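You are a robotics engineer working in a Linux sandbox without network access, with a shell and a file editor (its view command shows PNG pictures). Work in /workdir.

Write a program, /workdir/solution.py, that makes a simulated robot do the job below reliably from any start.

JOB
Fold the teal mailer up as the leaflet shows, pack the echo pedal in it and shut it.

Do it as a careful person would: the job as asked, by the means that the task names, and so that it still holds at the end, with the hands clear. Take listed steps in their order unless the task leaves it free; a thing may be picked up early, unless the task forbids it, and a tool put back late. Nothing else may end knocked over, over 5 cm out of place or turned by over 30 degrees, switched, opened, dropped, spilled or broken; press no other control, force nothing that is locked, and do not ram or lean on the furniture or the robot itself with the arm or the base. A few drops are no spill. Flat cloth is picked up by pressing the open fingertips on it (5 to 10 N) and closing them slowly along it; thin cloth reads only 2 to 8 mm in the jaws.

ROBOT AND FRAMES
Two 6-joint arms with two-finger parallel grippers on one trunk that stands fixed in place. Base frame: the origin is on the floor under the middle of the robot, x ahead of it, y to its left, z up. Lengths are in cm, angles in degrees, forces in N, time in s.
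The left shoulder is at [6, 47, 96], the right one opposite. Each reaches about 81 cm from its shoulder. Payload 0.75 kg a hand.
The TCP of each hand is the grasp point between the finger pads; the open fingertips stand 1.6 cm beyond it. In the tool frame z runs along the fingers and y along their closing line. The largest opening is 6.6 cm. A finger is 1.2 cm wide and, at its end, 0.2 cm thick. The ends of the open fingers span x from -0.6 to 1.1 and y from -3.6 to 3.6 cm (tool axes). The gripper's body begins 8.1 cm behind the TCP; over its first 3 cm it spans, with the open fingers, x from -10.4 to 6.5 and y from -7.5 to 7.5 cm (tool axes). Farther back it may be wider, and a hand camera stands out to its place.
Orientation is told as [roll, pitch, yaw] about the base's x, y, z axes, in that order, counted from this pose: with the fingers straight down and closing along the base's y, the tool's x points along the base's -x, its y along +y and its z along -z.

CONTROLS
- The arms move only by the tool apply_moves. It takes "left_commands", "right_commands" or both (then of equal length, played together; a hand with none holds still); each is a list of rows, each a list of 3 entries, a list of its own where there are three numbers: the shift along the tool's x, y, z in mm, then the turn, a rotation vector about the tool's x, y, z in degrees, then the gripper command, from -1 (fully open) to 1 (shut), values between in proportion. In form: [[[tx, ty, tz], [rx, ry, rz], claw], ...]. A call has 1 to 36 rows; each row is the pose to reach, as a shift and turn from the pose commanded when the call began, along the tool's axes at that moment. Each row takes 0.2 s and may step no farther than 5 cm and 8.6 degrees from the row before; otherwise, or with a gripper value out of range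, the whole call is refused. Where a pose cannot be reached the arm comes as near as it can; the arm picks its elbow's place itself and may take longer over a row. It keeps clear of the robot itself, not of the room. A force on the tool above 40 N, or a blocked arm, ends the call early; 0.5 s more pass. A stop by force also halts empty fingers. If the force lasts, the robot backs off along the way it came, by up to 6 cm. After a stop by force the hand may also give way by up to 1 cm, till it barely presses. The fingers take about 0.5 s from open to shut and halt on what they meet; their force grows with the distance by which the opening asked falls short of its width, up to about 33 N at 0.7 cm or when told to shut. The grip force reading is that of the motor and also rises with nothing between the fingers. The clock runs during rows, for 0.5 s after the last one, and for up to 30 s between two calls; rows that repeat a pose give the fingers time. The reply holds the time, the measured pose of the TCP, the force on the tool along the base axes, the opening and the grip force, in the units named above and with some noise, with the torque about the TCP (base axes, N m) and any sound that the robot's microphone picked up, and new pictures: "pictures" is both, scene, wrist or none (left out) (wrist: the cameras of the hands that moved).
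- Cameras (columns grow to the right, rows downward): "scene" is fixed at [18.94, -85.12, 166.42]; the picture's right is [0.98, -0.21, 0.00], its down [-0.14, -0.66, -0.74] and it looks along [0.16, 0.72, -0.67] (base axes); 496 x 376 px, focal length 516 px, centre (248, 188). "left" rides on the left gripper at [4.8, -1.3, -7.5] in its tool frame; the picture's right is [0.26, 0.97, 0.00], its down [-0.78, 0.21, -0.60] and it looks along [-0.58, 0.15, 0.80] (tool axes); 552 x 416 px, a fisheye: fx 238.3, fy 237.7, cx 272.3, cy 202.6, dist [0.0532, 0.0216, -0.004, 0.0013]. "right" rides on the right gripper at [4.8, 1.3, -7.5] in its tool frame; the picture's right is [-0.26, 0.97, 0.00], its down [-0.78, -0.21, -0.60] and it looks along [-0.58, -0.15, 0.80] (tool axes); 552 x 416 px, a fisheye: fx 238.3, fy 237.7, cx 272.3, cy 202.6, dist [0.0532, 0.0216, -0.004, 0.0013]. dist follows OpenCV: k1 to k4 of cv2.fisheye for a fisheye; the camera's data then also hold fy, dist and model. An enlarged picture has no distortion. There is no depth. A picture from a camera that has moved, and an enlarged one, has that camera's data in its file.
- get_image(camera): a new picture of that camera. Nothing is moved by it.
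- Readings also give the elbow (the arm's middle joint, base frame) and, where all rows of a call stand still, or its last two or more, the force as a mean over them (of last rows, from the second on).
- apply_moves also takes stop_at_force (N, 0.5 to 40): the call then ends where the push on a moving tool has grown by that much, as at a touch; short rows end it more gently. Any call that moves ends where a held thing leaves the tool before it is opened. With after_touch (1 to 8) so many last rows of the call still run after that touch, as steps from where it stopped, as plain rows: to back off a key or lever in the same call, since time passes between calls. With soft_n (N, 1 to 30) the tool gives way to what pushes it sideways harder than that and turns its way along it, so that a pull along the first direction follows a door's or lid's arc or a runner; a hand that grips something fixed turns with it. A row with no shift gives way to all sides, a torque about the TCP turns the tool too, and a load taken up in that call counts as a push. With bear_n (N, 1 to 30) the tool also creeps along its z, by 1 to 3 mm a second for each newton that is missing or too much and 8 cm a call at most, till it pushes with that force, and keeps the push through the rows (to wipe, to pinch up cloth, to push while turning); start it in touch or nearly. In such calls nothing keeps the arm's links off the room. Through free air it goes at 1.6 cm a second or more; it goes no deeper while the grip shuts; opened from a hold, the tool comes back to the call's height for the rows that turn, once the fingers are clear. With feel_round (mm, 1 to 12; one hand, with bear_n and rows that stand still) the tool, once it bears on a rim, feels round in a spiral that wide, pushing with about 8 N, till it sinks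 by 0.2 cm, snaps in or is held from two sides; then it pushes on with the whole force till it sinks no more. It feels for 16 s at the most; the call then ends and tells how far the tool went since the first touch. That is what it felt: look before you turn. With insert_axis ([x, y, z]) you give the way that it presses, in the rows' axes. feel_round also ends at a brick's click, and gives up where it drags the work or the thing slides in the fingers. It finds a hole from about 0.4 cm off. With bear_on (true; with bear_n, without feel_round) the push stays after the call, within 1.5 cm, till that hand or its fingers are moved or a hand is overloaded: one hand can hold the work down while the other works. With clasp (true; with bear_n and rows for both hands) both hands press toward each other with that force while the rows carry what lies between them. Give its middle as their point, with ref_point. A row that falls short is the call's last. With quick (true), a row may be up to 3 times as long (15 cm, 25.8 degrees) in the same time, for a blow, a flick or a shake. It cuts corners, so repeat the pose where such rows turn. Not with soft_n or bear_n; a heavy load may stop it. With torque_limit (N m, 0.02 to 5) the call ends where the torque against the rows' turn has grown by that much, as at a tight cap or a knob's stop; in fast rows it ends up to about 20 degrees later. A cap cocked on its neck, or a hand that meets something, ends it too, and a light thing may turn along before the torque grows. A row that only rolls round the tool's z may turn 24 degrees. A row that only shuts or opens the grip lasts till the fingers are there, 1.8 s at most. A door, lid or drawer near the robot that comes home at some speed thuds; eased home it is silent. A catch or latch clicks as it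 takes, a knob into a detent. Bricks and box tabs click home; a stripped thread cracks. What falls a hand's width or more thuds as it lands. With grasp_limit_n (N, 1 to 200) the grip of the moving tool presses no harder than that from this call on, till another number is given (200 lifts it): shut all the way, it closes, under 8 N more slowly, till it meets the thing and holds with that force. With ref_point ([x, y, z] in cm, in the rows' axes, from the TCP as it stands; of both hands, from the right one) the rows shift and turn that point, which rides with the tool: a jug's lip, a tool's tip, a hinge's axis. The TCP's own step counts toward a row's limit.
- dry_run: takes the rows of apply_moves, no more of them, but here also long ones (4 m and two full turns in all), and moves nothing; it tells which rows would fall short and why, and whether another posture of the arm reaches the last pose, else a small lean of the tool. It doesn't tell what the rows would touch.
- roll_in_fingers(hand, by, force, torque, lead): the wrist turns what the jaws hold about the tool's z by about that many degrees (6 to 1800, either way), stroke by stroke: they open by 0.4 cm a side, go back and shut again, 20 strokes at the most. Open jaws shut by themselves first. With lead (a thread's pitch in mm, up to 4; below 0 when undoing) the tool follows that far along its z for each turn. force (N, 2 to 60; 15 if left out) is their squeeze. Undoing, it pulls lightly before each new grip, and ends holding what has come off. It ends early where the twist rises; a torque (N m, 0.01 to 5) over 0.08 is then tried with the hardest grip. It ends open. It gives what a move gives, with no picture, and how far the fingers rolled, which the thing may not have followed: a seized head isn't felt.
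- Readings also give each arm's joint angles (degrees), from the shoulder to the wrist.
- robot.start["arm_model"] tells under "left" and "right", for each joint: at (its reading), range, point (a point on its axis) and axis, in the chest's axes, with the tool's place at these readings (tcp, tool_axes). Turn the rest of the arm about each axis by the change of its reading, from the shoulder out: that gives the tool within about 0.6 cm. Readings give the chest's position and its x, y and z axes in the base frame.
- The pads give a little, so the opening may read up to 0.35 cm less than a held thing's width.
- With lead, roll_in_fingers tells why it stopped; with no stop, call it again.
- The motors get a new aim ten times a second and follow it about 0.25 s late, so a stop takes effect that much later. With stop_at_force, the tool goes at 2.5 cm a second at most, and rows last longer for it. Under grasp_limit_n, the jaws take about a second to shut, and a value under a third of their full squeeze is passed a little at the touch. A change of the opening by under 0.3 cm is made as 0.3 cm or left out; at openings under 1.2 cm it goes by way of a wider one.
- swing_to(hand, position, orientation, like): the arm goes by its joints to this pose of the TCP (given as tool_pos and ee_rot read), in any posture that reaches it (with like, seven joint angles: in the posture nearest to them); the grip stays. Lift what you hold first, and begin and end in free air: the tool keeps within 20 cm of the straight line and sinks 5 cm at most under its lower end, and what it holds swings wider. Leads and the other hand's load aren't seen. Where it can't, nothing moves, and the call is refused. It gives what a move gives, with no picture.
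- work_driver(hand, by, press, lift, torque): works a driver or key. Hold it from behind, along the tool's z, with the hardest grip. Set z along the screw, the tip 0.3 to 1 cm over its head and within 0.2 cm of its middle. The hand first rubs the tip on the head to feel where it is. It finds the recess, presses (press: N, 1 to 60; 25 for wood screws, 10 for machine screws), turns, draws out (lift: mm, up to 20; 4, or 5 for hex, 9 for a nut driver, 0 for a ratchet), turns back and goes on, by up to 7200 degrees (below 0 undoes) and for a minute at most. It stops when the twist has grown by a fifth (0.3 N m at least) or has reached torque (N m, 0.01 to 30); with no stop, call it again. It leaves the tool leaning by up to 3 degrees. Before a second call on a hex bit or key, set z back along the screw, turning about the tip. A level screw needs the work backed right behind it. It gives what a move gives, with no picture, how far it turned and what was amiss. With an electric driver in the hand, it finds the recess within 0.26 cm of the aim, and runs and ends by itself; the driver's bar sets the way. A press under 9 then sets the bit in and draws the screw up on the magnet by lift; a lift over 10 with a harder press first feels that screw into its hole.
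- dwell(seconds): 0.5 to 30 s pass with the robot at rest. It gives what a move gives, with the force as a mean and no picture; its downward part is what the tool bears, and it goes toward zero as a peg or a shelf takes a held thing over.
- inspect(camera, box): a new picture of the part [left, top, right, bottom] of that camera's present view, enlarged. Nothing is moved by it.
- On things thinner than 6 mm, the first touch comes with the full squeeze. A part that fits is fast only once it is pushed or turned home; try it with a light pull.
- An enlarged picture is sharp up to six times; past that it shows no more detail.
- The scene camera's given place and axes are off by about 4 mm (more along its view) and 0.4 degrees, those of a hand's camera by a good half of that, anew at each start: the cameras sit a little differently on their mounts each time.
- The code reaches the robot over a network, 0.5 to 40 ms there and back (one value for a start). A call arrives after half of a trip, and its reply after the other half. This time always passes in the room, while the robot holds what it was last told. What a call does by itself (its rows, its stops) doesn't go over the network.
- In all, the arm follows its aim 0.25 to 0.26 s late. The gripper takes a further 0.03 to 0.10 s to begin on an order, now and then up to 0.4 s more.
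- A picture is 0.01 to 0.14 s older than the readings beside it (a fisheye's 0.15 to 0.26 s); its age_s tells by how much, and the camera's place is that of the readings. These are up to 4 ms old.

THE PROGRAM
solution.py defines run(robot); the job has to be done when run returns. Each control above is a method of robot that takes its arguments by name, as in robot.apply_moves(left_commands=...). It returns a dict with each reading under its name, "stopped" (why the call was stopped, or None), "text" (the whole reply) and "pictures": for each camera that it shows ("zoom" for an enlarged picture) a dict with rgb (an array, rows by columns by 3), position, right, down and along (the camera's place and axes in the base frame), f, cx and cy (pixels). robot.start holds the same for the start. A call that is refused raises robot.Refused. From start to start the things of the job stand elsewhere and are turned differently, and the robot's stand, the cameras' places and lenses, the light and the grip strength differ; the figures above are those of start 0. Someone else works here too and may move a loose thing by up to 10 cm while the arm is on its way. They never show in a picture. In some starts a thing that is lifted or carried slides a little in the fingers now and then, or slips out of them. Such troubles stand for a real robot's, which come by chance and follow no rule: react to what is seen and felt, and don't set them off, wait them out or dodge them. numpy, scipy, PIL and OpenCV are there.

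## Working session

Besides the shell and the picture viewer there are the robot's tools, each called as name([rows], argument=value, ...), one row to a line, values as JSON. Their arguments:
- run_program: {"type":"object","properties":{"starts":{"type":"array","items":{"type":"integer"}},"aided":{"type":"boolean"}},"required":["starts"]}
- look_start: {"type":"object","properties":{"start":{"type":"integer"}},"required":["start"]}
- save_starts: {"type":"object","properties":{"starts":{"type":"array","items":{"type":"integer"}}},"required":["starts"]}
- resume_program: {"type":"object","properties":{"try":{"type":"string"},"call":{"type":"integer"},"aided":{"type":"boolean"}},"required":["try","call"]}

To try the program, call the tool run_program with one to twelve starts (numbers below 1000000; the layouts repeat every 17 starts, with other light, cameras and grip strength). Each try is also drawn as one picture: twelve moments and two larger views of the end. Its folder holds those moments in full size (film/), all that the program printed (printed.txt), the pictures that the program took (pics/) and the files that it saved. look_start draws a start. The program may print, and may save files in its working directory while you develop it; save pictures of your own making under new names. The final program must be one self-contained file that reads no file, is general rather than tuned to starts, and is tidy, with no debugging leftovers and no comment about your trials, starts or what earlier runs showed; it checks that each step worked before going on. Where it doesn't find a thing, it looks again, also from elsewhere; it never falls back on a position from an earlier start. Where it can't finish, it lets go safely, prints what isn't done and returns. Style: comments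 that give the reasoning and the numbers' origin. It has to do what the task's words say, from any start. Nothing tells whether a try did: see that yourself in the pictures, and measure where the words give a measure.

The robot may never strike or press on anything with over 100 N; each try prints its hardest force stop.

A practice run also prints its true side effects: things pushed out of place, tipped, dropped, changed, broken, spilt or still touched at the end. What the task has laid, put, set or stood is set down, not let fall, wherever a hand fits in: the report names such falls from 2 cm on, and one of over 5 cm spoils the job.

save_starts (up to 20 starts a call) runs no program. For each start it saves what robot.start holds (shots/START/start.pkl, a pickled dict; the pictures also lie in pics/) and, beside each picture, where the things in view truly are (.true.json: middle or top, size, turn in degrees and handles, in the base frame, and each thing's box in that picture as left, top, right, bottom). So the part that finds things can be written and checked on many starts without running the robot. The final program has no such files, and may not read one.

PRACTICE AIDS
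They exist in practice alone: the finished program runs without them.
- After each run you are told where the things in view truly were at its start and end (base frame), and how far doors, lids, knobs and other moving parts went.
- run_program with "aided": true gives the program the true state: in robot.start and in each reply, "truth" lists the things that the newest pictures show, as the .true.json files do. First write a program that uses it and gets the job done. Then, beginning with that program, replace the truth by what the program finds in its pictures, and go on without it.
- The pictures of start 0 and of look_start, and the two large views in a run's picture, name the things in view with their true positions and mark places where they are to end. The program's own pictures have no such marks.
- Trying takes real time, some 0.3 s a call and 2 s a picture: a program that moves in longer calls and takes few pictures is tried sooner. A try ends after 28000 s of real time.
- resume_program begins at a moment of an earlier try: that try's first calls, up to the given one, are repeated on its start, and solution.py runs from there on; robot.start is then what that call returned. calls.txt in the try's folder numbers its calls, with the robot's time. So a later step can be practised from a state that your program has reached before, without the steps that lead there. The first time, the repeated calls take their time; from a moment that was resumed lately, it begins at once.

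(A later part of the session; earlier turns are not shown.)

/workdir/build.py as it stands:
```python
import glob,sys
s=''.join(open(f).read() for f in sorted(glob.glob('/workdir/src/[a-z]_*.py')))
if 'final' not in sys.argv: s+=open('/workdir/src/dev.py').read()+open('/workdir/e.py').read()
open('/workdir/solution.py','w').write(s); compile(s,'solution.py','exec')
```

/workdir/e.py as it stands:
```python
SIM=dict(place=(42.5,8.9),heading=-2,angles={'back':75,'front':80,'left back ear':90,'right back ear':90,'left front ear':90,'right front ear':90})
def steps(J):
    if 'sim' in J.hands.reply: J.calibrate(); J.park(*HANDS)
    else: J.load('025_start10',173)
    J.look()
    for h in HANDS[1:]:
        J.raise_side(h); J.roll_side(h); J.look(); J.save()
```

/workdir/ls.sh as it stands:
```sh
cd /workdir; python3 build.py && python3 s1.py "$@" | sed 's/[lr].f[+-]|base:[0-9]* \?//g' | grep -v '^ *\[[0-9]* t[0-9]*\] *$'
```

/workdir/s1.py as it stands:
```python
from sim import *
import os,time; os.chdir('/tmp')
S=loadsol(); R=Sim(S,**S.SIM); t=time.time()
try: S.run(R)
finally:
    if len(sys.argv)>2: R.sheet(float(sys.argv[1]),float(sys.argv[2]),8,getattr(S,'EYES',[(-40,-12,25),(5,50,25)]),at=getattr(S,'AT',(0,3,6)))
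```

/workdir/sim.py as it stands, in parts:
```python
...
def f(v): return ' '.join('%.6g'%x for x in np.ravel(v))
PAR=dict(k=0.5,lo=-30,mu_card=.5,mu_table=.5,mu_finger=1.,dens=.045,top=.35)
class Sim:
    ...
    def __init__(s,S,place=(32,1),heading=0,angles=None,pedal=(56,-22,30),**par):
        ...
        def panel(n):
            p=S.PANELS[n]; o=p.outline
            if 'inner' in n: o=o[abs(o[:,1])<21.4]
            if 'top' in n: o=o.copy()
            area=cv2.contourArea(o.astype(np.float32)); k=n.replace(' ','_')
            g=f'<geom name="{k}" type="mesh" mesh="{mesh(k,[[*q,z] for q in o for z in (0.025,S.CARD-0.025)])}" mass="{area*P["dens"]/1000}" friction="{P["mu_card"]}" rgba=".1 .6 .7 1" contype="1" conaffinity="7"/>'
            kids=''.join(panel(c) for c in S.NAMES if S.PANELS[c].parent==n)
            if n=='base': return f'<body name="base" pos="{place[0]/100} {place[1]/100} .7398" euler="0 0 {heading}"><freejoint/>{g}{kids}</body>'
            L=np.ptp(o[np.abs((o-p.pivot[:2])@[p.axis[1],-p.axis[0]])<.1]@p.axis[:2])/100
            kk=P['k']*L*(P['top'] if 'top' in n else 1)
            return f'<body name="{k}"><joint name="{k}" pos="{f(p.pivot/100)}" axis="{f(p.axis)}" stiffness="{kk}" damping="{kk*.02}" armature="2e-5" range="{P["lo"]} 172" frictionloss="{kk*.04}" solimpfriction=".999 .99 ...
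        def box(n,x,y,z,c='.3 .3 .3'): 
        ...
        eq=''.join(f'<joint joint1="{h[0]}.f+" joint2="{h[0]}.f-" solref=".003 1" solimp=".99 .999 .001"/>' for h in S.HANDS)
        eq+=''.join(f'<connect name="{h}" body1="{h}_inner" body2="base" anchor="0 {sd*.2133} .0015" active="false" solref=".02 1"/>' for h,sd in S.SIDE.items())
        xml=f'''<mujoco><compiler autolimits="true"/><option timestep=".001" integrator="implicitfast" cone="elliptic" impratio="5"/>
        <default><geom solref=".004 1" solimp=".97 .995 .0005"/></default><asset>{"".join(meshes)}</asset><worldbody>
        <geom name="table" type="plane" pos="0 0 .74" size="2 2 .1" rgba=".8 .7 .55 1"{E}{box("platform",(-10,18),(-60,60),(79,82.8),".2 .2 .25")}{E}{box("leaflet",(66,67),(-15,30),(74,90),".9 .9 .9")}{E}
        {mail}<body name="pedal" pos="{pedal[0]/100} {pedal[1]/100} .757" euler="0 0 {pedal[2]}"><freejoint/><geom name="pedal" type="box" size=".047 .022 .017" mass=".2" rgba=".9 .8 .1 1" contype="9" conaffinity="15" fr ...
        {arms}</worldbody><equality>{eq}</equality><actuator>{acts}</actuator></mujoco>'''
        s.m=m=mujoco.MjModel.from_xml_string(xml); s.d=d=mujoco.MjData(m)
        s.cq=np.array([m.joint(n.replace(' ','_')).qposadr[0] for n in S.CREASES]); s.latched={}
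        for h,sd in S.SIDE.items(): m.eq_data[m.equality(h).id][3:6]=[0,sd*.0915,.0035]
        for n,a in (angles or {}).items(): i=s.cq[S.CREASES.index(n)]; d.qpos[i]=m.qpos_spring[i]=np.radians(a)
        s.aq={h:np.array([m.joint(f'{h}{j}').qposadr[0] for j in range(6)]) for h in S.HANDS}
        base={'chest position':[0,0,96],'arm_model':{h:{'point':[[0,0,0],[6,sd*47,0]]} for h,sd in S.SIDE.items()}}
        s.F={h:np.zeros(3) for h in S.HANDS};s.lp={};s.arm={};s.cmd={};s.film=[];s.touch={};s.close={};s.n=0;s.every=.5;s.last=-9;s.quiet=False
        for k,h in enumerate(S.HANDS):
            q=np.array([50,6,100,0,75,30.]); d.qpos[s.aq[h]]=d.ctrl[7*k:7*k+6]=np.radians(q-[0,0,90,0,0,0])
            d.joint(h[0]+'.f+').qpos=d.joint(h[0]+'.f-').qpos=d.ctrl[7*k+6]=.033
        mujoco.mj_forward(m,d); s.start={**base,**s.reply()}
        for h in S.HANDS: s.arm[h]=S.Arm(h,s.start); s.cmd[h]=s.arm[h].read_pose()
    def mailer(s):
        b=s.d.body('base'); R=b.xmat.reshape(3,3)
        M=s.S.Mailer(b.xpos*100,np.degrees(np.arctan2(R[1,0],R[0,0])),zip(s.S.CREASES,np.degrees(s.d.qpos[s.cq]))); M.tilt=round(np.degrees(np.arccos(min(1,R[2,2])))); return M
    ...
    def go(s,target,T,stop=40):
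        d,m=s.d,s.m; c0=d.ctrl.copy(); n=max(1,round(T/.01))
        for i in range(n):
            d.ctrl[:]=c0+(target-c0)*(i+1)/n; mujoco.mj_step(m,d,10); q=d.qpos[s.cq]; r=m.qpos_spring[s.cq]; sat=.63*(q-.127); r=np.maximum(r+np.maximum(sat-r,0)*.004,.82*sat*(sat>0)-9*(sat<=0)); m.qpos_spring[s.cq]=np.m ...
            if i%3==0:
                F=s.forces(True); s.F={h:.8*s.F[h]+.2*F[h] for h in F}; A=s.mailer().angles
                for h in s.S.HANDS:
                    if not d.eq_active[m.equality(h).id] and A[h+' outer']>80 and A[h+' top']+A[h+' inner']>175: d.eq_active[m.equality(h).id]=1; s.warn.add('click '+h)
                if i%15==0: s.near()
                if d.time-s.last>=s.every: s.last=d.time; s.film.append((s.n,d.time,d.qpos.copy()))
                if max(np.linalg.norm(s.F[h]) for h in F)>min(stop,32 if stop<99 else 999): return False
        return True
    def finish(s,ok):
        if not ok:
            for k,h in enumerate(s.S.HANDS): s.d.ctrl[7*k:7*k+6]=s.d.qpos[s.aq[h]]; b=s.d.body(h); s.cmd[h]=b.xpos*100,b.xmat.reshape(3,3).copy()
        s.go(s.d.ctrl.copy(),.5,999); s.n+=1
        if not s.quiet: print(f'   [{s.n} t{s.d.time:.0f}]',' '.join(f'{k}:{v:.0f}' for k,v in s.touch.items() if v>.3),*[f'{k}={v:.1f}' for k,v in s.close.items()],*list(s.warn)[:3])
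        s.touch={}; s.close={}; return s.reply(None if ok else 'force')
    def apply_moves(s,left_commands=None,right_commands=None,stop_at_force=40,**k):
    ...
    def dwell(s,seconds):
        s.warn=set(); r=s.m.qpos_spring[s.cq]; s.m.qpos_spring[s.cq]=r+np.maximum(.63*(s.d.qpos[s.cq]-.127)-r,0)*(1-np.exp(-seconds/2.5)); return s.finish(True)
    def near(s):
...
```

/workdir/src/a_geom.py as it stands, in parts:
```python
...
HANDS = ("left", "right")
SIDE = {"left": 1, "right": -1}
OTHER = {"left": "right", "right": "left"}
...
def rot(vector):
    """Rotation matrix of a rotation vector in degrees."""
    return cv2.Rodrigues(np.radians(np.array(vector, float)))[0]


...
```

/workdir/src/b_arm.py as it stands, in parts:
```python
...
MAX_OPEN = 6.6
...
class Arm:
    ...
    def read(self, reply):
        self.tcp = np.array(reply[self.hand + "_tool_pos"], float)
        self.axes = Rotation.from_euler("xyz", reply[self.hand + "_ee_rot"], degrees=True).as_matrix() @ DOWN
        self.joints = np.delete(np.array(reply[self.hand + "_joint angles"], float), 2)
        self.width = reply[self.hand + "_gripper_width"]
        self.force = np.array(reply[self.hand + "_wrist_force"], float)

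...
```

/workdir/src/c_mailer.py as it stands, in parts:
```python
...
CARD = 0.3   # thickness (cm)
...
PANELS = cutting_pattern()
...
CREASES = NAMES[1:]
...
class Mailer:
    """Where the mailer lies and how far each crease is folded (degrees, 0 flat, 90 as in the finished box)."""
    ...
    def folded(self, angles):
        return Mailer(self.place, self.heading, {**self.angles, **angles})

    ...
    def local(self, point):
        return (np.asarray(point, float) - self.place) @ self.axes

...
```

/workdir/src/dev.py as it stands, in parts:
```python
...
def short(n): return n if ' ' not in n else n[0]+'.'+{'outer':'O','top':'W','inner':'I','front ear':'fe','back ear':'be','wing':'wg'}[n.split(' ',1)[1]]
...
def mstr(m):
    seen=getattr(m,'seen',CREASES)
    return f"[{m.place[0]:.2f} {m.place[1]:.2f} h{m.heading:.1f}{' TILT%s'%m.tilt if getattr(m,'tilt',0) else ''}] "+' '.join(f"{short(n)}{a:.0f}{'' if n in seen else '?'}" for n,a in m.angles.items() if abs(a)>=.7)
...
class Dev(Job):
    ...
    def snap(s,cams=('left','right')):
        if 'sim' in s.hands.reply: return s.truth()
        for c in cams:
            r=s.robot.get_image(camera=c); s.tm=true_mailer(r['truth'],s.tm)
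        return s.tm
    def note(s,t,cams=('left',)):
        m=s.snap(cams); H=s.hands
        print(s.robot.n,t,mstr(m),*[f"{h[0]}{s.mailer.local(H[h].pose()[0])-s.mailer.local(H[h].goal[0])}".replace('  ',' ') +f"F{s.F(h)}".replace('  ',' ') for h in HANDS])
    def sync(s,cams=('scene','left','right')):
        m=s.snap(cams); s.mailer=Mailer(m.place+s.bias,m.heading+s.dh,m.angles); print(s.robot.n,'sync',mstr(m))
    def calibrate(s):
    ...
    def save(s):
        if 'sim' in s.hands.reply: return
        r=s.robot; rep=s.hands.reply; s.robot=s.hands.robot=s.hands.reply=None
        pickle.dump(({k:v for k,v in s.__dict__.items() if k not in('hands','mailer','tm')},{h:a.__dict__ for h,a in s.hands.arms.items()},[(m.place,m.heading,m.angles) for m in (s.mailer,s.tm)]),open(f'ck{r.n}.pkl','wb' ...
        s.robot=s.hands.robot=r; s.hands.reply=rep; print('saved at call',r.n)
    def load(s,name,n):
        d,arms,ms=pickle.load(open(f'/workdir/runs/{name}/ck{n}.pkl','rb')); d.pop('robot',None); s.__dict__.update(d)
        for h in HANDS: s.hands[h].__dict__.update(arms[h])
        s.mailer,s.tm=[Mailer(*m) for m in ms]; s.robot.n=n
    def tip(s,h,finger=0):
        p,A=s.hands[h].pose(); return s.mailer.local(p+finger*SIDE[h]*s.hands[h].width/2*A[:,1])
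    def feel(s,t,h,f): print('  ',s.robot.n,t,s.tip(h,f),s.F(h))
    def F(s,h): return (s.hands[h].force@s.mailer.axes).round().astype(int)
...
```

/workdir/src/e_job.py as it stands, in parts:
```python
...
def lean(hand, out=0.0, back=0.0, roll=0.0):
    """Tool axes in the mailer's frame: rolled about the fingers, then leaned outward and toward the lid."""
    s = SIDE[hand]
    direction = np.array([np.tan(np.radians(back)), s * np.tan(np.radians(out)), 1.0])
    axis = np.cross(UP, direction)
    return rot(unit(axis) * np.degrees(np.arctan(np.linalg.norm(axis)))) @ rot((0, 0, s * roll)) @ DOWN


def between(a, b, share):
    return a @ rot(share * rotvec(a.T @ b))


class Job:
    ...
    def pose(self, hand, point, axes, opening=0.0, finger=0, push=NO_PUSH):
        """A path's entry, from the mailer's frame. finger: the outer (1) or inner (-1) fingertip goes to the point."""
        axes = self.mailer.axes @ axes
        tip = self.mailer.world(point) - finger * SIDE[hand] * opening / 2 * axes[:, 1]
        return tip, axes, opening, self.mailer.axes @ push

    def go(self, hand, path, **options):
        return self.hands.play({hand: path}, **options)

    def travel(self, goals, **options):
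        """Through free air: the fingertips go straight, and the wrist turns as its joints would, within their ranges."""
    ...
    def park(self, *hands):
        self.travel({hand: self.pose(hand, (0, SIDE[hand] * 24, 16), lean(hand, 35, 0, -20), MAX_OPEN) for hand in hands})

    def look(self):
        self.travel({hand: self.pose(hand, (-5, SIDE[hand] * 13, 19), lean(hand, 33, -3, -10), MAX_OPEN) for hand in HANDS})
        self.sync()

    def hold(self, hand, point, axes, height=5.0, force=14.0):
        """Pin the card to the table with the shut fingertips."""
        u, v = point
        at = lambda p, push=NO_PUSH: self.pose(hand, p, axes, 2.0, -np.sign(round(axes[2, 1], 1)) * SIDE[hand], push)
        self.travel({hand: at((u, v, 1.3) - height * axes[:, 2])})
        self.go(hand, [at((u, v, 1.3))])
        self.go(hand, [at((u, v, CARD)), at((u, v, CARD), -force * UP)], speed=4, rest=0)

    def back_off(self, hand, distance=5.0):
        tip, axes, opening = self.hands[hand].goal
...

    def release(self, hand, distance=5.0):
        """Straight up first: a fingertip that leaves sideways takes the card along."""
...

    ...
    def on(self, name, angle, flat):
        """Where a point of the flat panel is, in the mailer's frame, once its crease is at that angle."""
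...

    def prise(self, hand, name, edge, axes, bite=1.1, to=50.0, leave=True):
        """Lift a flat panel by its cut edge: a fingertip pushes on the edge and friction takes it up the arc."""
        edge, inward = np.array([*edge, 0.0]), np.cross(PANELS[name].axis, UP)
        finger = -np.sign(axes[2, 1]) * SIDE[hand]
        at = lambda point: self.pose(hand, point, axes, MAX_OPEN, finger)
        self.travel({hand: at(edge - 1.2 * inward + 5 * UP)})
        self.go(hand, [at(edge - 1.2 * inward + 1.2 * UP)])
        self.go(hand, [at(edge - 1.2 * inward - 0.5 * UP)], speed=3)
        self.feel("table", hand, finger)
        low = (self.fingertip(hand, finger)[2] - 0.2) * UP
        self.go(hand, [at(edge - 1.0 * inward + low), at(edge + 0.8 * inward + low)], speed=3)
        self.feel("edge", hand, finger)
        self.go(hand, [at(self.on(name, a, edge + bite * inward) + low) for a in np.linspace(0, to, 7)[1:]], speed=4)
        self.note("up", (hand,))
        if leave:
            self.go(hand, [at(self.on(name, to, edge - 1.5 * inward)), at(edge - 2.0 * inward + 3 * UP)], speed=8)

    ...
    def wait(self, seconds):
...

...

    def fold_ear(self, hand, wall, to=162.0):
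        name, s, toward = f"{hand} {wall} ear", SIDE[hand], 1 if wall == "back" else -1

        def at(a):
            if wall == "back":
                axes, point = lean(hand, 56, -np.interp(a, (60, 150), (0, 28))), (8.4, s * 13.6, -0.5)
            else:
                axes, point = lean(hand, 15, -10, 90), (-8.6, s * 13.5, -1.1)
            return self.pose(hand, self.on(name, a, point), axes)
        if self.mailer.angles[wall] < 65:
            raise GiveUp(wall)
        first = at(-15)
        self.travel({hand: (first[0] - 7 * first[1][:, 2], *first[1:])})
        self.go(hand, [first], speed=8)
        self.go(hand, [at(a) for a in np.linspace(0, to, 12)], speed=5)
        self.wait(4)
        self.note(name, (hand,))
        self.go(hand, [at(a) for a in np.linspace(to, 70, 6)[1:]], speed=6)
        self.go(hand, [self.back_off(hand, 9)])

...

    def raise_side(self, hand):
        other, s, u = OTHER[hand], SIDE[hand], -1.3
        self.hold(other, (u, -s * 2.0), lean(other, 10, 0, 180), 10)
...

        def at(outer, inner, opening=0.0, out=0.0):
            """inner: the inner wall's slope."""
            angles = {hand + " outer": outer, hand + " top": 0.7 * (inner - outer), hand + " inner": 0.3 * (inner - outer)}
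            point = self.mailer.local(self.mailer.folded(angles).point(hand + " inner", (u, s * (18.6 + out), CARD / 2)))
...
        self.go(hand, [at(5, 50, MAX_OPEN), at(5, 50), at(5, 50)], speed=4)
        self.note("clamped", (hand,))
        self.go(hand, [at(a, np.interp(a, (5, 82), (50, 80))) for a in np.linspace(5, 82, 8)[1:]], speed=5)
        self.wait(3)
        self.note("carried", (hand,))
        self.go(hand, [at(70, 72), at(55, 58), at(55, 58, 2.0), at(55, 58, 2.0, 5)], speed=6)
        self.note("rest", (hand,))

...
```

```bash
cd /workdir
python3 - <<'E'
m=open('sim.py').read()
m=m.replace("kk=P['k']*L*(P['top'] if 'top' in n else 1)\n","kk=P['My']*L/.2\n").replace("top=.35)","My=.2)")
m=m.replace('damping="{kk*.02}"','damping="{kk*.005}"').replace('frictionloss="{kk*.04}"','frictionloss="{kk*.02}"')
m=m.replace("; s.latched={}","; s.cj=np.array([m.joint(n.replace(' ','_')).id for n in S.CREASES]); s.My=m.jnt_stiffness[s.cj]*.2; s.mx=np.radians([max(0,(angles or {}).get(n,0))/.63+7 for n in S.CREASES]); s.age=np.ones(len(s.cj))")
old=m[m.index("sat=.63*(q-.127)"):m.index("\n",m.index("sat=.63*(q-.127)"))]
m=m.replace(old,"s.plastic(q,r,.01)")
m=m.replace("    def finish(s,ok):","""    def plastic(s,q,r,dt):
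        grow=np.maximum(q-s.mx,0); s.age=s.age*np.exp(-grow/.5); s.mx+=grow; s.age=np.where(q>s.mx-.1,1-(1-s.age)*np.exp(-dt/2.5),s.age)
        back=np.maximum(.2,s.mx-(.54+.09*s.age)*(s.mx-.127)); s.m.jnt_stiffness[s.cj]=s.My/back; s.m.qpos_spring[s.cq]=np.clip(r,q-back,q+np.minimum(back,.52))
    def finish(s,ok):""")
old=m[m.index("r=s.m.qpos_spring[s.cq]; s.m.qpos_spring[s.cq]=r+np.max"):m.index("; return s.finish(True)")]
m=m.replace(old,"s.plastic(s.d.qpos[s.cq],s.m.qpos_spring[s.cq],seconds)")
open('sim.py','w').write(m)
E
sed -i "s/'back':75,'front':80/'back':80,'front':78/" e.py; sh ls.sh | cut -c1-170 | grep -v "^   \["
```

```text
4 sync [42.50 8.90 h-2.0] front78 back80 l.fe90 l.be90 r.fe90 r.be90
   10 table [ -1.18 -22.45   0.1 ] [0 0 0]
   11 edge [ -1.02 -21.28   0.1 ] [-1 -7  0]
12 up [42.51 8.97 h-2.0] front78 back70 lid-1 l.fe90 l.be90 r.O47 r.W-26 r.I-27 r.fe90 r.be90 l[-0.05 0.09 -0.02]F[ 0 0 12] r[ 0.14 -0.23 -0.03]F[ 0 -1 0]
13 clamped [42.46 8.78 h-1.9] front78 back65 lid-2 l.fe90 l.be90 r.O18 r.W-2 r.I29 r.fe90 r.be90 l[-0.11 -0.04 -0.02]F[ 0 -1 12] r[-0.03 0.37 0.25]F[0 3 0]
15 carried [42.40 8.60 h-2.1] front78 back68 lid-2 l.fe90 l.be90 r.O81 r.W-10 r.I14 r.fe90 r.be90 l[-0.16 -0.13 -0.01]F[ 0 -1 7] r[-0.13 -0.21 -0.56]F[0 0 0]
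16 rest [42.39 8.59 h-2.2] front78 back69 lid-2 l.fe90 l.be90 r.O41 r.W-12 r.I15 r.fe90 r.be90 l[-0.15 -0.12 -0.01]F[0 0 6] r[0.02 0.05 0.02]F[0 0 0]
18 over [42.40 8.61 h-2.2] front78 back69 lid-2 l.fe90 l.be90 r.O59 r.W-11 r.I14 r.fe90 r.be90 l[-0.12 -0.09 -0.01]F[0 0 7] r[-0.03 -0.09 -0.1 ]F[0 0 0]
19 over [42.40 8.62 h-2.2] front76 back68 lid-2 l.fe90 l.be90 r.O97 r.W1 r.I27 r.fe118 r.be108 l[-0.11 -0.08 -0.01]F[0 0 7] r[ 0.03 -0.12 -0.13]F[ 0 -1 0]
20 over [42.41 8.62 h-2.2] front74 back68 lid-2 l.fe90 l.be90 r.O97 r.W44 r.I29 r.fe113 r.be110 l[-0.1 -0.07 -0.01]F[0 0 7] r[-0.02 -0.04 -0.06]F[0 0 1]
22 free [42.40 8.64 h-2.2] front74 back68 lid-2 l.fe90 l.be90 r.O97 r.W44 r.I29 r.fe112 r.be109 l[ 0.01 -0.03 -0.04]F[0 0 0] r[-0.02 -0.04 -0.06]F[0 0 1]
23 down [42.53 8.71 h-2.1] front73 back68 lid-1 l.fe90 l.be90 r.O98 r.W32 r.I74 r.fe114 r.be109 l[ 0.01 -0.03 -0.04]F[0 0 0] r[0.21 0.11 0.53]F[0 0 2]
24 down [42.42 9.11 h3.1] front72 back69 lid-1 l.fe90 l.be90 r.O89 r.W25 r.I116 r.fe89 r.be89 l[ 0.01 -0.03 -0.04]F[0 0 0] r[0.7 0.25 1.19]F[-1 0 2]
26 pinched [42.92 9.11 h-1.6] front77 back75 lid-1 l.fe91 l.be90 r.O90 r.W49 r.I129 r.fe90 r.be90 l[ 0.01 -0.03 -0.04]F[0 0 0] r[0.43 0.4 1.07]F[0 0 2]
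29 sync [42.89 8.95 h-1.5] front81 back81 lid-1 l.fe91 l.be90 r.O90 r.W59 r.I119 r.fe90 r.be90
```

```bash
cd /workdir && python3 - <<'E'
s=open('src/e_job.py').read()
s=s[:s.index("    def raise_side(self, hand):")]
s=s.replace('''        self.go(hand, [at(self.on(name, a, edge + bite * inward) + low) for a in np.linspace(0, to, 7)[1:]], speed=4)
''','''        tilt = rot(-PANELS[name].axis * 12)
        self.go(hand, [self.pose(hand, self.on(name, a, edge + bite * inward) + low, between(axes, tilt @ axes, min(1, a / 16)), MAX_OPEN, finger)
                       for a in np.linspace(0, to, 7)[1:]], speed=4)
''')
s+='''    def hold_base(self, hand):
        self.hold(hand, (-1.3, SIDE[hand] * 3.0), lean(hand, 12, 0, 180), 10)

    def raise_side(self, hand):
        s, u = SIDE[hand], -1.3
        self.prise(hand, hand + " inner", (u, s * 21.33), lean(hand, 28), leave=False)

        def at(outer, inner, opening=0.0, out=0.0):
            """inner: the inner wall's slope."""
            angles = {hand + " outer": outer, hand + " top": 0.7 * (inner - outer), hand + " inner": 0.3 * (inner - outer)}
            point = self.mailer.local(self.mailer.folded(angles).point(hand + " inner", (u, s * (18.8 + out), CARD / 2)))
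            return self.pose(hand, point, lean(hand, 90 - inner), opening, 1)
        self.go(hand, [at(5, 50, MAX_OPEN), at(5, 50), at(5, 50)], speed=4)
        self.note("clamped", (hand,))
        self.go(hand, [at(4, a) for a in (70, 90, 108)], speed=5)
        self.wait(3)
        self.note("creased", (hand,))
        self.go(hand, [at(a, np.interp(a, (4, 70), (108, 98))) for a in np.linspace(4, 70, 6)[1:]], speed=5)
        self.wait(2)
        self.note("carried", (hand,))
        self.go(hand, [at(55, 96), at(40, 92), at(40, 92, 3.0), at(40, 92, 3.0, 4.5)], speed=6)
        self.note("rest", (hand,))

    def straighten(self, hand):
        s = SIDE[hand]
        at = lambda u, v: self.pose(hand, (u, s * v, 12.5), lean(hand, 60))
        self.travel({hand: at(13, 18)})
        self.go(hand, [at(13, 11.5), at(5, 11.5)], speed=6)
        self.note("back", (hand,))
        self.go(hand, [at(7.5, 11.5), at(7.5, 19)], speed=8)
        at = lambda u, z: self.pose(hand, (u, s * 7, z), lean(hand, 12, -12, 90))
        self.travel({hand: at(-9.5, 14)})
        self.go(hand, [at(-9, 4.5), at(-6.0, 4.5)], speed=6)
        self.note("front", (hand,))
        self.go(hand, [at(-7.5, 4.5), at(-8.5, 14)], speed=8)

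    def roll_side(self, hand):
        other, s, u = OTHER[hand], SIDE[hand], -1.3
        at = lambda v, z, out, opening: self.pose(hand, (u, s * v, z), lean(hand, out, np.interp(out, (3, 30), (-17, 0))), opening, 1)
        self.travel({hand: at(21, 13, 45, 4)})
        self.go(hand, [at(21, 2, 55, 4)], speed=12)
        # (outer fingertip's v and height, lean, opening)
        steps = [(17, 1.7, 55, 4), (14.0, 2.0, 55, 4.5), (12.3, 3.4, 55, 5.0), (10.5, 4.2, 55, 5.3), (10.2, 4.3, 45, 5.3), (10.1, 4.3, 30, 5.0)]
        for k in (0, 2, 4):
            self.go(hand, [at(*step) for step in steps[k:k + 2]], speed=5)
            self.note("over", (hand,))
        self.go(other, self.release(other, 10))
        self.park(other)
        self.note("free", (hand,))
        steps = [(10.1, 4.3, 15, 4.7), (10.1, 4.2, 3, 4.5), (10.1, 3.0, 2, 3.9), (10.1, 2.3, 1, 2.8)]
        for k in (0, 2):
            self.go(hand, [at(*step) for step in steps[k:k + 2]], speed=4)
            self.note("down", (hand,))
        self.go(hand, [at(9.95, 1.9, 0, w) for w in (1.8, 1.0, 0.5, 0.5)], speed=4)
        self.wait(1)
        self.note("pinched", (hand,))
        self.go(hand, [self.pose(hand, (u, s * 9.5, 1.9), lean(hand, 0, -17), 3.0)])
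        self.go(hand, [self.back_off(hand, 9)])
'''
open('src/e_job.py','w').write(s)
E
cat > e.py <<'E'
SIM=dict(place=(38,1),heading=-2,angles={'back':80,'front':78,'left back ear':86,'right back ear':86,'left front ear':86,'right front ear':86})
def steps(J):
    if 'sim' in J.hands.reply: J.calibrate(); J.park(*HANDS)
    else: J.load('025_start10',173)
    J.look()
    for h in HANDS:
        J.park(h); J.hold_base(OTHER[h]); J.raise_side(h); J.straighten(h); J.roll_side(h); J.look(); J.save()
E
sh ls.sh | cut -c1-210
```

```text
4 sync [38.00 1.00 h-2.0] front78 back80 l.fe86 l.be86 r.fe86 r.be86
   [11 t23] l.f+|table:18
   11 table [-1.16 22.52  0.1 ] [-4  3  5]
   [12 t24] l.f+|table:9 l.f+|left_inner:4
   12 edge [-1.16 21.08  0.1 ] [1 4 0]
   [13 t27] l.f+|left_inner:4
13 up [37.99 0.94 h-1.9] front79 back61 lid-3 l.O30 l.W-2 l.I-14 l.fe86 l.be86 r.fe86 r.be86 l[ 0.05 0.1 -0.08]F[0 0 0] r[-0.08 -0.08 -0.03]F[ 0 0 15]
   [14 t29] l.f+|left_inner:27 l.f-|left_inner:28
14 clamped [37.98 1.10 h-2.2] front79 back62 lid-3 l.O17 l.W6 l.I21 l.fe86 l.be86 r.fe86 r.be86 l[ 0.09 -0.35 0.31]F[ 0 -3 -1] r[-0.14 0.03 -0.01]F[ 1 3 11]
   [15 t32] l.f+|left_inner:29 l.f-|left_inner:28
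   [16 t33] l.f+|left_inner:28 l.f-|left_inner:26
16 creased [37.97 1.11 h-2.2] front79 back62 lid-2 l.O13 l.W35 l.I65 l.fe86 l.be86 r.fe86 r.be86 l[ 0.07 0.3 -0. ]F[1 1 1] r[-0.13 0.03 -0.01]F[ 0 0 13]
   [17 t36] l.f+|left_inner:28 l.f-|left_inner:28
   [18 t36] l.f+|left_inner:26 l.f-|left_inner:27
18 carried [37.89 1.19 h-2.1] front79 back61 lid-3 l.O73 l.W8 l.I16 l.fe86 l.be86 r.fe86 r.be86 l[-0.08 0.12 -0.45]F[ 1 0 -4] r[-0.17 0.06 -0. ]F[-1 1 10]
   [19 t39] l.f+|left_inner:27 l.f-|left_inner:28
19 rest [37.91 1.18 h-2.2] front79 back61 lid-3 l.O36 l.W20 l.I40 l.fe86 l.be86 r.fe86 r.be86 l[ 0.08 0.06 -0.01]F[0 0 0] r[-0.14 0.03 -0.02]F[ 0 0 18]
   [21 t46] l.f+|left_wing:3 l.f-|left_wing:3
21 back [38.17 0.98 h-3.9] front79 back61 lid-3 l.O36 l.W20 l.I40 l.fe86 l.be86 l.wg11 r.fe86 r.be86 l[ 0.07 -0.01 0.03]F[0 0 0] r[ 0.04 -0.09 -0.02]F[ 1 -1 21]
24 front [38.15 0.99 h-3.9] front89 back62 lid-3 l.O36 l.W19 l.I40 l.fe86 l.be86 l.wg11 r.fe86 r.be86 l[-0.06 0.01 -0.01]F[0 0 0] r[-0.03 -0.04 -0.02]F[ 0 0 20]
   [28 t67] l.f-|left_inner:2 left_back_ear|left_inner:1
28 over [38.13 0.97 h-3.8] front81 back67 lid-2 l.O59 l.W46 l.I63 l.fe86 l.be83 l.wg11 r.fe86 r.be86 l[0.11 0.01 0.21]F[0 1 1] r[-0.06 -0.02 -0.02]F[ 0 0 20]
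   [29 t69] l.f-|left_inner:1 l.f+|left_outer:1
29 over [38.13 0.97 h-3.7] front81 back61 lid-3 l.O81 l.W25 l.I40 l.fe87 l.be85 l.wg11 r.fe86 r.be86 l[ 0.04 0.11 -0.08]F[0 1 0] r[-0.06 -0.02 -0.02]F[ 0 -1 21]
   [30 t71] l.f+|left_outer:1 l.f-|left_inner:0
30 over [38.13 0.96 h-3.7] front81 back62 lid-3 l.O87 l.W34 l.I54 l.fe89 l.be90 l.wg11 r.fe86 r.be86 l[-0.01 0.11 -0.06]F[0 0 0] r[-0.06 -0.02 -0.02]F[ 0 0 19]
   [31 t73] l.f-|left_inner:0 l.f+|left_outer:1
32 free [38.13 0.93 h-3.7] front81 back64 lid-2 l.O86 l.W34 l.I54 l.fe88 l.be89 l.wg11 r.fe86 r.be86 l[-0.01 0.11 -0.06]F[0 0 0] r[ 0.  0.04 -0.08]F[0 0 0]
   [33 t81] l.f-|left_inner:2 left_back_ear|left_inner:12 left_front_ear|left_outer:0 left_back_ear|left_top:4
33 down [38.12 0.89 h-3.6] front80 back65 lid-2 l.O92 l.W27 l.I89 l.fe96 l.be95 l.wg11 r.fe86 r.be86 l[-0.03 -0.08 0.13]F[0 0 1] r[ 0.  0.04 -0.08]F[0 0 0]
   [34 t83] left_back_ear|left_top:69 left_back_ear|left_inner:88 l.f-|left_inner:8 l.f+|left_outer:13 left_back_ear|left_outer:2
34 down [38.26 0.72 h-3.6] front80 back66 lid-2 l.O89 l.W22 l.I119 l.fe90 l.be89 l.wg11 r.fe86 r.be86 l[ 0.24 -0.42 1.1 ]F[-1 1 5] r[ 0.  0.04 -0.08]F[0 0 0]
   [35 t85] left_back_ear|left_outer:4 left_back_ear|left_top:188 left_back_ear|left_inner:138 l.f+|left_outer:21 l.f-|left_inner:20 left_front_ear|left_inner:48 left_front_ear|left_outer:9 left_front_ear|left_
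   [36 t85] left_front_ear|left_outer:6 left_front_ear|left_top:4 left_front_ear|left_inner:36 left_back_ear|left_top:175 left_back_ear|left_inner:118 l.f+|left_outer:17 l.f-|left_inner:16
36 pinched [38.51 0.61 h-2.7] front81 back72 lid-1 l.O90 l.W44 l.I133 l.fe89 l.be90 l.wg11 r.fe86 r.be86 l[ 0.4 -0.55 1.08]F[ 0 -1 1] r[ 0.  0.04 -0.08]F[0 0 0]
   [37 t86] left_front_ear|left_outer:2 left_front_ear|left_top:4 left_front_ear|left_inner:18 left_back_ear|left_top:156 left_back_ear|left_inner:99 l.f+|left_outer:13 l.f-|left_inner:14
   [38 t88] left_front_ear|left_outer:2 left_front_ear|left_inner:6 left_back_ear|left_top:83 left_back_ear|left_inner:63
   [39 t90] left_front_ear|left_outer:0 left_front_ear|left_inner:2 left_back_ear|left_top:32 left_back_ear|left_inner:20 left_front_ear|left_top:0
39 sync [38.47 0.77 h-3.0] front81 back80 lid-1 l.O90 l.W58 l.I120 l.fe90 l.be90 l.wg11 r.fe86 r.be86
   [40 t92] left_back_ear|left_top:2 left_back_ear|left_inner:1
   [41 t98] left_back_ear|left_top:1 left_back_ear|left_inner:1
   [42 t100] left_back_ear|left_inner:0
   [43 t101] left_back_ear|left_inner:0 
   [44 t103] left_back_ear|left_inner:0
   [45 t104] left_back_ear|left_inner:0
   [46 t106] left_back_ear|left_inner:0 r.f-|table:18
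   46 table [ -1.11 -22.46   0.1 ] [-1 -1  2]
   [47 t108] r.f-|table:21 left_back_ear|left_inner:0 r.f-|right_inner:7
   47 edge [ -1.1  -21.28   0.1 ] [ 0 -7  1]
   [48 t110] r.f-|table:2 left_front_ear|left_top:0 left_front_ear|left_inner:0 left_back_ear|left_inner:0 r.f-|right_inner:8
48 up [38.41 0.94 h-3.4] front81 back81 l.O90 l.W60 l.I118 l.fe89 l.be89 l.wg11 r.O34 r.W-9 r.I-16 r.fe86 r.be86 l[-0.04 0.12 -0.03]F[-1 2 23] r[ 0.03 -0.09 -0.1 ]F[0 0 0]
   [49 t113] left_front_ear|left_top:0 left_front_ear|left_inner:0 r.f-|right_inner:26 r.f+|right_inner:27
49 clamped [38.31 0.81 h-3.8] front81 back81 l.O90 l.W60 l.I118 l.fe89 l.be89 l.wg11 r.O17 r.W3 r.I24 r.fe86 r.be86 l[-0.09 0.01 -0.02]F[ 1 -1 19] r[-0.  0.43 0.33]F[-1 3 -1]
   [50 t115] left_front_ear|left_inner:0 left_back_ear|left_top:1 left_back_ear|left_inner:1 r.f+|right_inner:28 r.f-|right_inner:28 r.dummy|right_wing:6 r.dummy~right_wing=-0.0 r.dummy~lid=0.2 r.dummy~flap=0.5
   [51 t116] r.dummy|right_wing:5 left_back_ear|left_top:1 left_back_ear|left_inner:1 r.f+|right_inner:26 r.f-|right_inner:27 r.dummy~lid=0.2 r.dummy~flap=0.5 r.dummy~right_wing=-0.0
51 creased [38.34 0.86 h-3.5] front81 back81 lid-8 l.O90 l.W60 l.I118 l.fe89 l.be90 l.wg11 r.O21 r.W4 r.I86 r.fe86 r.be86 r.wg90 l[-0.06 0.02 -0.02]F[-1 1 17] r[ 0.21 -0.1  0.56]F[-2 -5 4]
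   [52 t119] r.dummy|right_wing:4 left_back_ear|left_top:1 left_back_ear|left_inner:1 r.f+|right_inner:28 r.f-|right_inner:27 r.dummy|lid:0 r.dummy|flap:5 r.dummy~lid=0.0 r.dummy~flap=-0.0 r.dummy~right_wing=-0
   [53 t119] r.dummy|flap:4 left_back_ear|left_top:0 left_back_ear|left_inner:1 r.f+|right_inner:26 r.f-|right_inner:26 r.dummy~flap=-0.0
53 carried [38.34 0.88 h-3.6 TILT1] front81 back81 flap-1 l.O90 l.W60 l.I118 l.fe89 l.be90 l.wg11 r.O64 r.W-6 r.I43 r.fe86 r.be86 r.wg54 l[-0.02 -0.  0.09]F[ 0 1 11] r[ 0.19 -0.65 -0.62]F[ 0 -4 0]
   [54 t122] r.dummy|flap:4 left_back_ear|left_top:0 left_back_ear|left_inner:1 r.f+|right_inner:28 r.f-|right_inner:27 left_front_ear|left_inner:0 r.dummy~flap=-0.0
54 rest [38.23 0.93 h-3.9] front81 back81 l.O90 l.W61 l.I118 l.fe89 l.be89 l.wg11 r.O33 r.W-6 r.I50 r.fe86 r.be86 r.wg54 l[-0.07 0.02 -0.03]F[-2 2 22] r[ 0.1 -0.06 0. ]F[0 0 0]
   [55 t125] left_front_ear|left_inner:0
   [56 t129] left_front_ear|left_inner:0
56 back [38.10 1.12 h-3.4] front81 back81 l.O90 l.W61 l.I118 l.fe89 l.be89 l.wg11 r.O33 r.W-6 r.I50 r.fe86 r.be86 r.wg54 l[-0.07 0.02 -0.02]F[-1 1 18] r[0.07 0.01 0.02]F[0 0 0]
   [59 t139] r.f+|front:6 base|left_front_ear:1 base|right_front_ear:1 front|left_inner:3
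59 front [37.96 1.44 h-1.9] front92 back81 l.O90 l.W62 l.I117 l.fe89 l.be90 l.wg11 r.O34 r.W-6 r.I50 r.fe88 r.be86 r.wg53 l[-0.04 0.04 -0.02]F[-1 2 24] r[-0.64 0.01 -0.16]F[-3 0 -2]
   [60 t141] base|left_front_ear:0 base|right_front_ear:0 front|left_inner:2 r.f+|front:3
   [61 t145] left_back_ear|left_inner:0
   [62 t147] left_back_ear|left_inner:0
   [63 t150] left_back_ear|left_inner:0 left_back_ear|left_top:0 r.f+|right_inner:6 right_wing|right_inner:1
63 over [37.63 1.82 h-3.7] front81 back82 lid2 l.O90 l.W62 l.I116 l.fe89 l.be89 l.wg11 r.O52 r.W20 r.I79 r.fe88 r.be86 r.wg90 l[-0.03 0.06 -0.02]F[-2 3 21] r[-0.22 0.04 0.16]F[-4 -3 3]
   [64 t152] right_wing|right_inner:1 left_back_ear|left_inner:1 r.f+|right_inner:5 left_back_ear|left_top:1 r.f-|right_outer:1
64 over [37.50 1.91 h-5.1] front81 back81 lid-3 l.O90 l.W62 l.I116 l.fe89 l.be89 l.wg11 r.O67 r.W12 r.I65 r.fe88 r.be86 r.wg119 l[-0.06 0.05 -0.03]F[-1 2 20] r[-0.04 -0.06 -0.04]F[-1 -2 1]
   [65 t154] right_wing|right_inner:1 left_back_ear|left_top:2 left_back_ear|left_inner:1 r.f-|right_outer:1 r.f+|right_inner:1
65 over [37.40 1.98 h-6.1] front81 back81 l.O90 l.W62 l.I116 l.fe89 l.be90 l.wg11 r.O72 r.W18 r.I82 r.fe88 r.be86 r.wg82 l[-0.08 0.03 -0.03]F[-1 2 24] r[-0.08 -0.06 -0.06]F[-1 0 0]
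   [66 t157] left_back_ear|left_top:1 left_back_ear|left_inner:1 r.f-|right_outer:0 r.f+|right_inner:1
   [67 t162] r.f+|right_inner:0
67 free [37.27 2.10 h-6.3] front81 back81 l.O90 l.W62 l.I116 l.fe89 l.be89 l.wg11 r.O71 r.W19 r.I83 r.fe88 r.be86 r.wg81 l[ 0.01 -0.03 -0.05]F[0 0 0] r[-0.07 -0.06 -0.06]F[0 0 0]
   [68 t164] left_back_ear|left_inner:0 r.f-|right_outer:1 r.f+|right_inner:3 right_front_ear|right_inner:6 r.dummy~flap=0.7
68 down [37.03 1.26 h-6.3] front86 back81 l.O90 l.W62 l.I116 l.fe89 l.be89 l.wg11 r.O86 r.W23 r.I95 r.fe89 r.be88 r.wg81 l[ 0.01 -0.03 -0.05]F[0 0 0] r[-0.09 0.21 0.25]F[0 0 0]
   [69 t166] r.f-|right_outer:1 r.f+|right_inner:1 right_back_ear|right_inner:1
69 down [36.95 0.96 h-6.0] front86 back82 l.O90 l.W63 l.I116 l.fe89 l.be89 l.wg11 r.O88 r.W44 r.I110 r.fe89 r.be88 r.wg81 l[ 0.01 -0.03 -0.05]F[0 0 0] r[-0.06 0.1  0.04]F[0 0 1]
   [70 t168] right_back_ear|right_outer:1 right_back_ear|right_inner:4 r.f-|right_outer:12 r.f+|right_inner:12 right_front_ear|right_outer:0 right_front_ear|right_inner:4 right_back_ear|right_top:0 r.dummy~righ
   [71 t168] right_front_ear|right_outer:0 right_front_ear|right_inner:4 right_back_ear|right_outer:0 right_back_ear|right_inner:4 r.f-|right_outer:12 r.f+|right_inner:12 r.dummy~right_wing=0.7
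71 pinched [36.54 0.90 h-3.0] front86 back82 l.O90 l.W63 l.I116 l.fe89 l.be89 l.wg11 r.O91 r.W49 r.I130 r.fe89 r.be89 r.wg81 l[ 0.01 -0.03 -0.05]F[0 0 0] r[0.02 0.18 0.12]F[0 0 0]
   [72 t169] right_front_ear|right_outer:0 right_front_ear|right_inner:4 right_back_ear|right_outer:0 right_back_ear|right_inner:4 r.f-|right_outer:11 r.f+|right_inner:11 r.dummy~right_wing=0.5
   [73 t171]  r.dummy~right_wing=0.5
74 sync [36.54 0.89 h-3.1] front86 back81 l.O90 l.W63 l.I116 l.fe89 l.be89 l.wg11 r.O90 r.W59 r.I120 r.fe89 r.be89 r.wg81
```

```bash
cd /workdir && python3 - <<'E'
d=open('src/dev.py').read()
old=d[d.index("    def note(s,t"):d.index("    def sync(")]
d=d.replace(old,'''    said=None
    def note(s,t,cams=('left',)):
        m=s.snap(cams); H=s.hands; p=s.said=s.said or Mailer([0,0,0],0); seen=getattr(m,'seen',CREASES); out=[]
        if np.hypot(*(m.place-p.place)[:2])>.25 or abs(m.heading-p.heading)>1: out.append(f"[{m.place[0]:.1f} {m.place[1]:.1f} h{m.heading:.0f}]"); p.place,p.heading=m.place,m.heading
        if getattr(m,'tilt',0): out.append(f'TILT{m.tilt}')
        for n,a in m.angles.items():
            if abs(a-p.angles[n])>=1.5: out.append(f"{short(n)}{a:.0f}"); p.angles[n]=a
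        for h in HANDS:
            e=s.mailer.local(H[h].pose()[0])-s.mailer.local(H[h].goal[0])
            if abs(e).max()>.35: out.append(f"{h[0]}{e.round(1)}F{s.F(h)}".replace('  ',' '))
        print(s.robot.n,t,*out)
''')
d=d.replace("print(s.robot.n,'sync',mstr(m))","print(s.robot.n,'sync',mstr(m)); s.said=Mailer(m.place,m.heading,m.angles)")
d=d.replace("if k not in('hands','mailer','tm')","if k not in('hands','mailer','tm','said')")
d=d.replace("def feel(s,t,h,f): print('  ',s.robot.n,t,s.tip(h,f),s.F(h))","def feel(s,t,h,f): pass")
open('src/dev.py','w').write(d)
m=open('sim.py').read()
old=m[m.index("        if not s.quiet: print(f'   [{s.n}"):m.index("        s.touch={}; s.close={}; return")]
m=m.replace(old,'''        L=[f'{k}:{v:.0f}' for k,v in s.touch.items() if v>(.3 if '.' in k and '.f' not in k[:3] else 999 if ('.f' in k[:3] and ('|table' in k or '|base' in k)) else s.loud)]+[f'{k}={v:.1f}' for k,v in s.close.items()]+list(s.warn)[:1]
        L=[x.replace('left_','L').replace('right_','R') for x in L]; K=[x.split(':')[0].split('=')[0] for x in L]; L=[x for x,k in zip(L,K) if k not in s.prev]; s.prev=K
        if L: print(f'   [{s.n} t{s.d.time:.0f}]',*L)
''').replace("s.quiet=False","s.quiet=False;s.prev=[];s.loud=P.get('loud',3)").replace("My=.2)","My=.25)")
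open('sim.py','w').write(m)

s=open('src/e_job.py').read()
old=s[s.index("        self.go(hand, [at(5, 50, MAX_OPEN), at(5, 50)"):s.index("    def straighten")]
s=s.replace(old,'''        self.go(hand, [self.pose(hand, self.on(hand + " top", a, (u, s * 19.3, -0.2)), lean(hand, np.interp(a, (50, 150), (40, 25))), MAX_OPEN, 1)
                       for a in np.linspace(60, 150, 7)], speed=6)
        self.wait(2)
        self.note("creased", (hand,))
        self.go(hand, [self.pose(hand, self.on(hand + " top", a, (u, s * 19.3, -0.2)), lean(hand, 25), MAX_OPEN, 1) for a in (125, 100)]
                + [at(0, 80, 4.0), at(0, 80), at(0, 80)], speed=6)
        self.note("clamped", (hand,))
        self.go(hand, [at(a, np.interp(a, (0, 62), (80, 92))) for a in np.linspace(0, 62, 6)[1:]], speed=5)
        self.wait(2)
        self.note("carried", (hand,))
        self.go(hand, [at(45, 92), at(30, 92), at(30, 92, 4.0), at(30, 92, 4.0, 4.5)], speed=6)
        self.note("rest", (hand,))

''')
s=s.replace('hand + " top": 0.7 * (inner - outer), hand + " inner": 0.3 * (inner - outer)}','hand + " top": inner - outer, hand + " inner": 0}')
s=s.replace("        self.travel({hand: at(13, 18)})\n        self.go(hand, [at(13, 11.5), at(5, 11.5)], speed=6)","        self.travel({hand: at(15, 19)})\n        self.go(hand, [at(15, 11), at(5, 11)], speed=6)")
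s=s.replace("        self.go(hand, [at(7.5, 11.5), at(7.5, 19)], speed=8)","        self.go(hand, [at(9, 11), at(9, 19)], speed=8)\n        self.note('left', (hand,))")
s=s.replace("def fold_ear(self, hand, wall, to=162.0)","def fold_ear(self, hand, wall, to=154.0)")
open('src/e_job.py','w').write(s)
E
sh ls.sh | cut -c1-210
```

```text
4 sync [38.00 1.00 h-2.0] front78 back80 l.fe86 l.be86 r.fe86 r.be86
  STOP 12 force
GIVEUP force
```

```bash
cd /workdir && sed -i 's/if v>(.3 if/if v>(.3 if k in s.par.get("show",()) else .3 if/' sim.py && python3 - <<'E'
import re
m=open('/workdir/sim.py').read()
m=m.replace("        if L: print(f'   [{s.n} t{s.d.time:.0f}]',*L)\n","        if not ok: L=[f'{k}:{v:.0f}' for k,v in s.touch.items() if v>2]\n        if L: print(f'   [{s.n} t{s.d.time:.0f}]',*L)\n")
open('/workdir/sim.py','w').write(m)
E
sh ls.sh | cut -c1-210
```

```text
4 sync [38.00 1.00 h-2.0] front78 back80 l.fe86 l.be86 r.fe86 r.be86
   [12 t24] l.f+|table:23 
  STOP 12 force
GIVEUP force
```

```bash
cd /workdir && python3 - <<'E'
s=open('src/e_job.py').read()
s=s.replace("min(1, a / 16))","np.clip((a - 9) / 16, 0, 1))")
s=s.replace("tilt = rot(-PANELS[name].axis * 12)","tilt = rot(-PANELS[name].axis * (0 if leave else 12))")
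open('src/e_job.py','w').write(s)
E
sh ls.sh | cut -c1-210
```

```text
4 sync [38.00 1.00 h-2.0] front78 back80 l.fe86 l.be86 r.fe86 r.be86
   [12 t24] l.f+|table:23 
  STOP 12 force
GIVEUP force
```

```bash
cd /workdir && sed -i 's/min(stop,32 if stop<99 else 999)/stop/' sim.py && sh ls.sh | cut -c1-210
```

```text
4 sync [38.00 1.00 h-2.0] front78 back80 l.fe86 l.be86 r.fe86 r.be86
   [12 t24] l.f+|Linner:5
13 up back66 lid-2 l.O33 l.W-6 l.I-15
15 creased l.O64 l.W-4 l.I-13
   [16 t33] l.f+|Linner:26 l.f-|Linner:29
16 clamped l.O30 l.W19 l.I26 l[-0.1 -0.6 -0.1]F[ 0 -4 -2]
18 carried [37.8 1.6 h-2] TILT3 back68 l.O67 l.W9 l.I10 r.O3 l[-0.3 0.1 -0.8]F[ 1 -1 -5] r[-0.2 0.3 0.4]F[-2 1 15]
19 rest back66 l.O33 l.W11 l.I12 r.O0
   [21 t46] r.cam|lid:1 r.cam~lid=-0.0
21 back back92 lid4 l.be88 l.wg12
22 left back67 lid-2 l.wg2
   [24 t57] l.f-|front:4
24 front front92 l.fe88
28 over front81 l.O79 l.W13
29 over l.O91 l.W23 l.I23 l.fe93 l.be94
30 over back70 l.W52 l.I26 l.fe97 l.be101
32 free [37.9 1.4 h-2]
   [33 t82] Lback_ear|Linner:6
33 down back72 l.O93 l.W44 l.I69 l.fe105
   [34 t84] Lback_ear|Ltop:39 l.f+|Louter:6 l.f-|Linner:4
34 down [37.9 0.9 h-2] l.O89 l.W34 l.I113 l.fe90 l.be89 l[ 0.2 -0.2 0.7]F[0 1 1]
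   [35 t86] Lfront_ear|Linner:25 Lfront_ear|Louter:4 Lfront_ear|Ltop:5 click left
36 pinched back79 l.W55 l.I125 l[ 0.3 -0.4 0.7]F[0 0 0]
39 sync [37.98 0.74 h-2.0] front81 back81 l.O90 l.W57 l.I121 l.fe90 l.be90 l.wg1 r.fe86 r.be86
   [47 t109] r.f-|Rinner:7
48 up [38.1 1.1 h-2] r.I33 r[ 0.7 -1.2 -0.2]F[ 1 -12  7]
   [49 t112] r.f-|right_inner:39
  STOP 49 force
GIVEUP force
```

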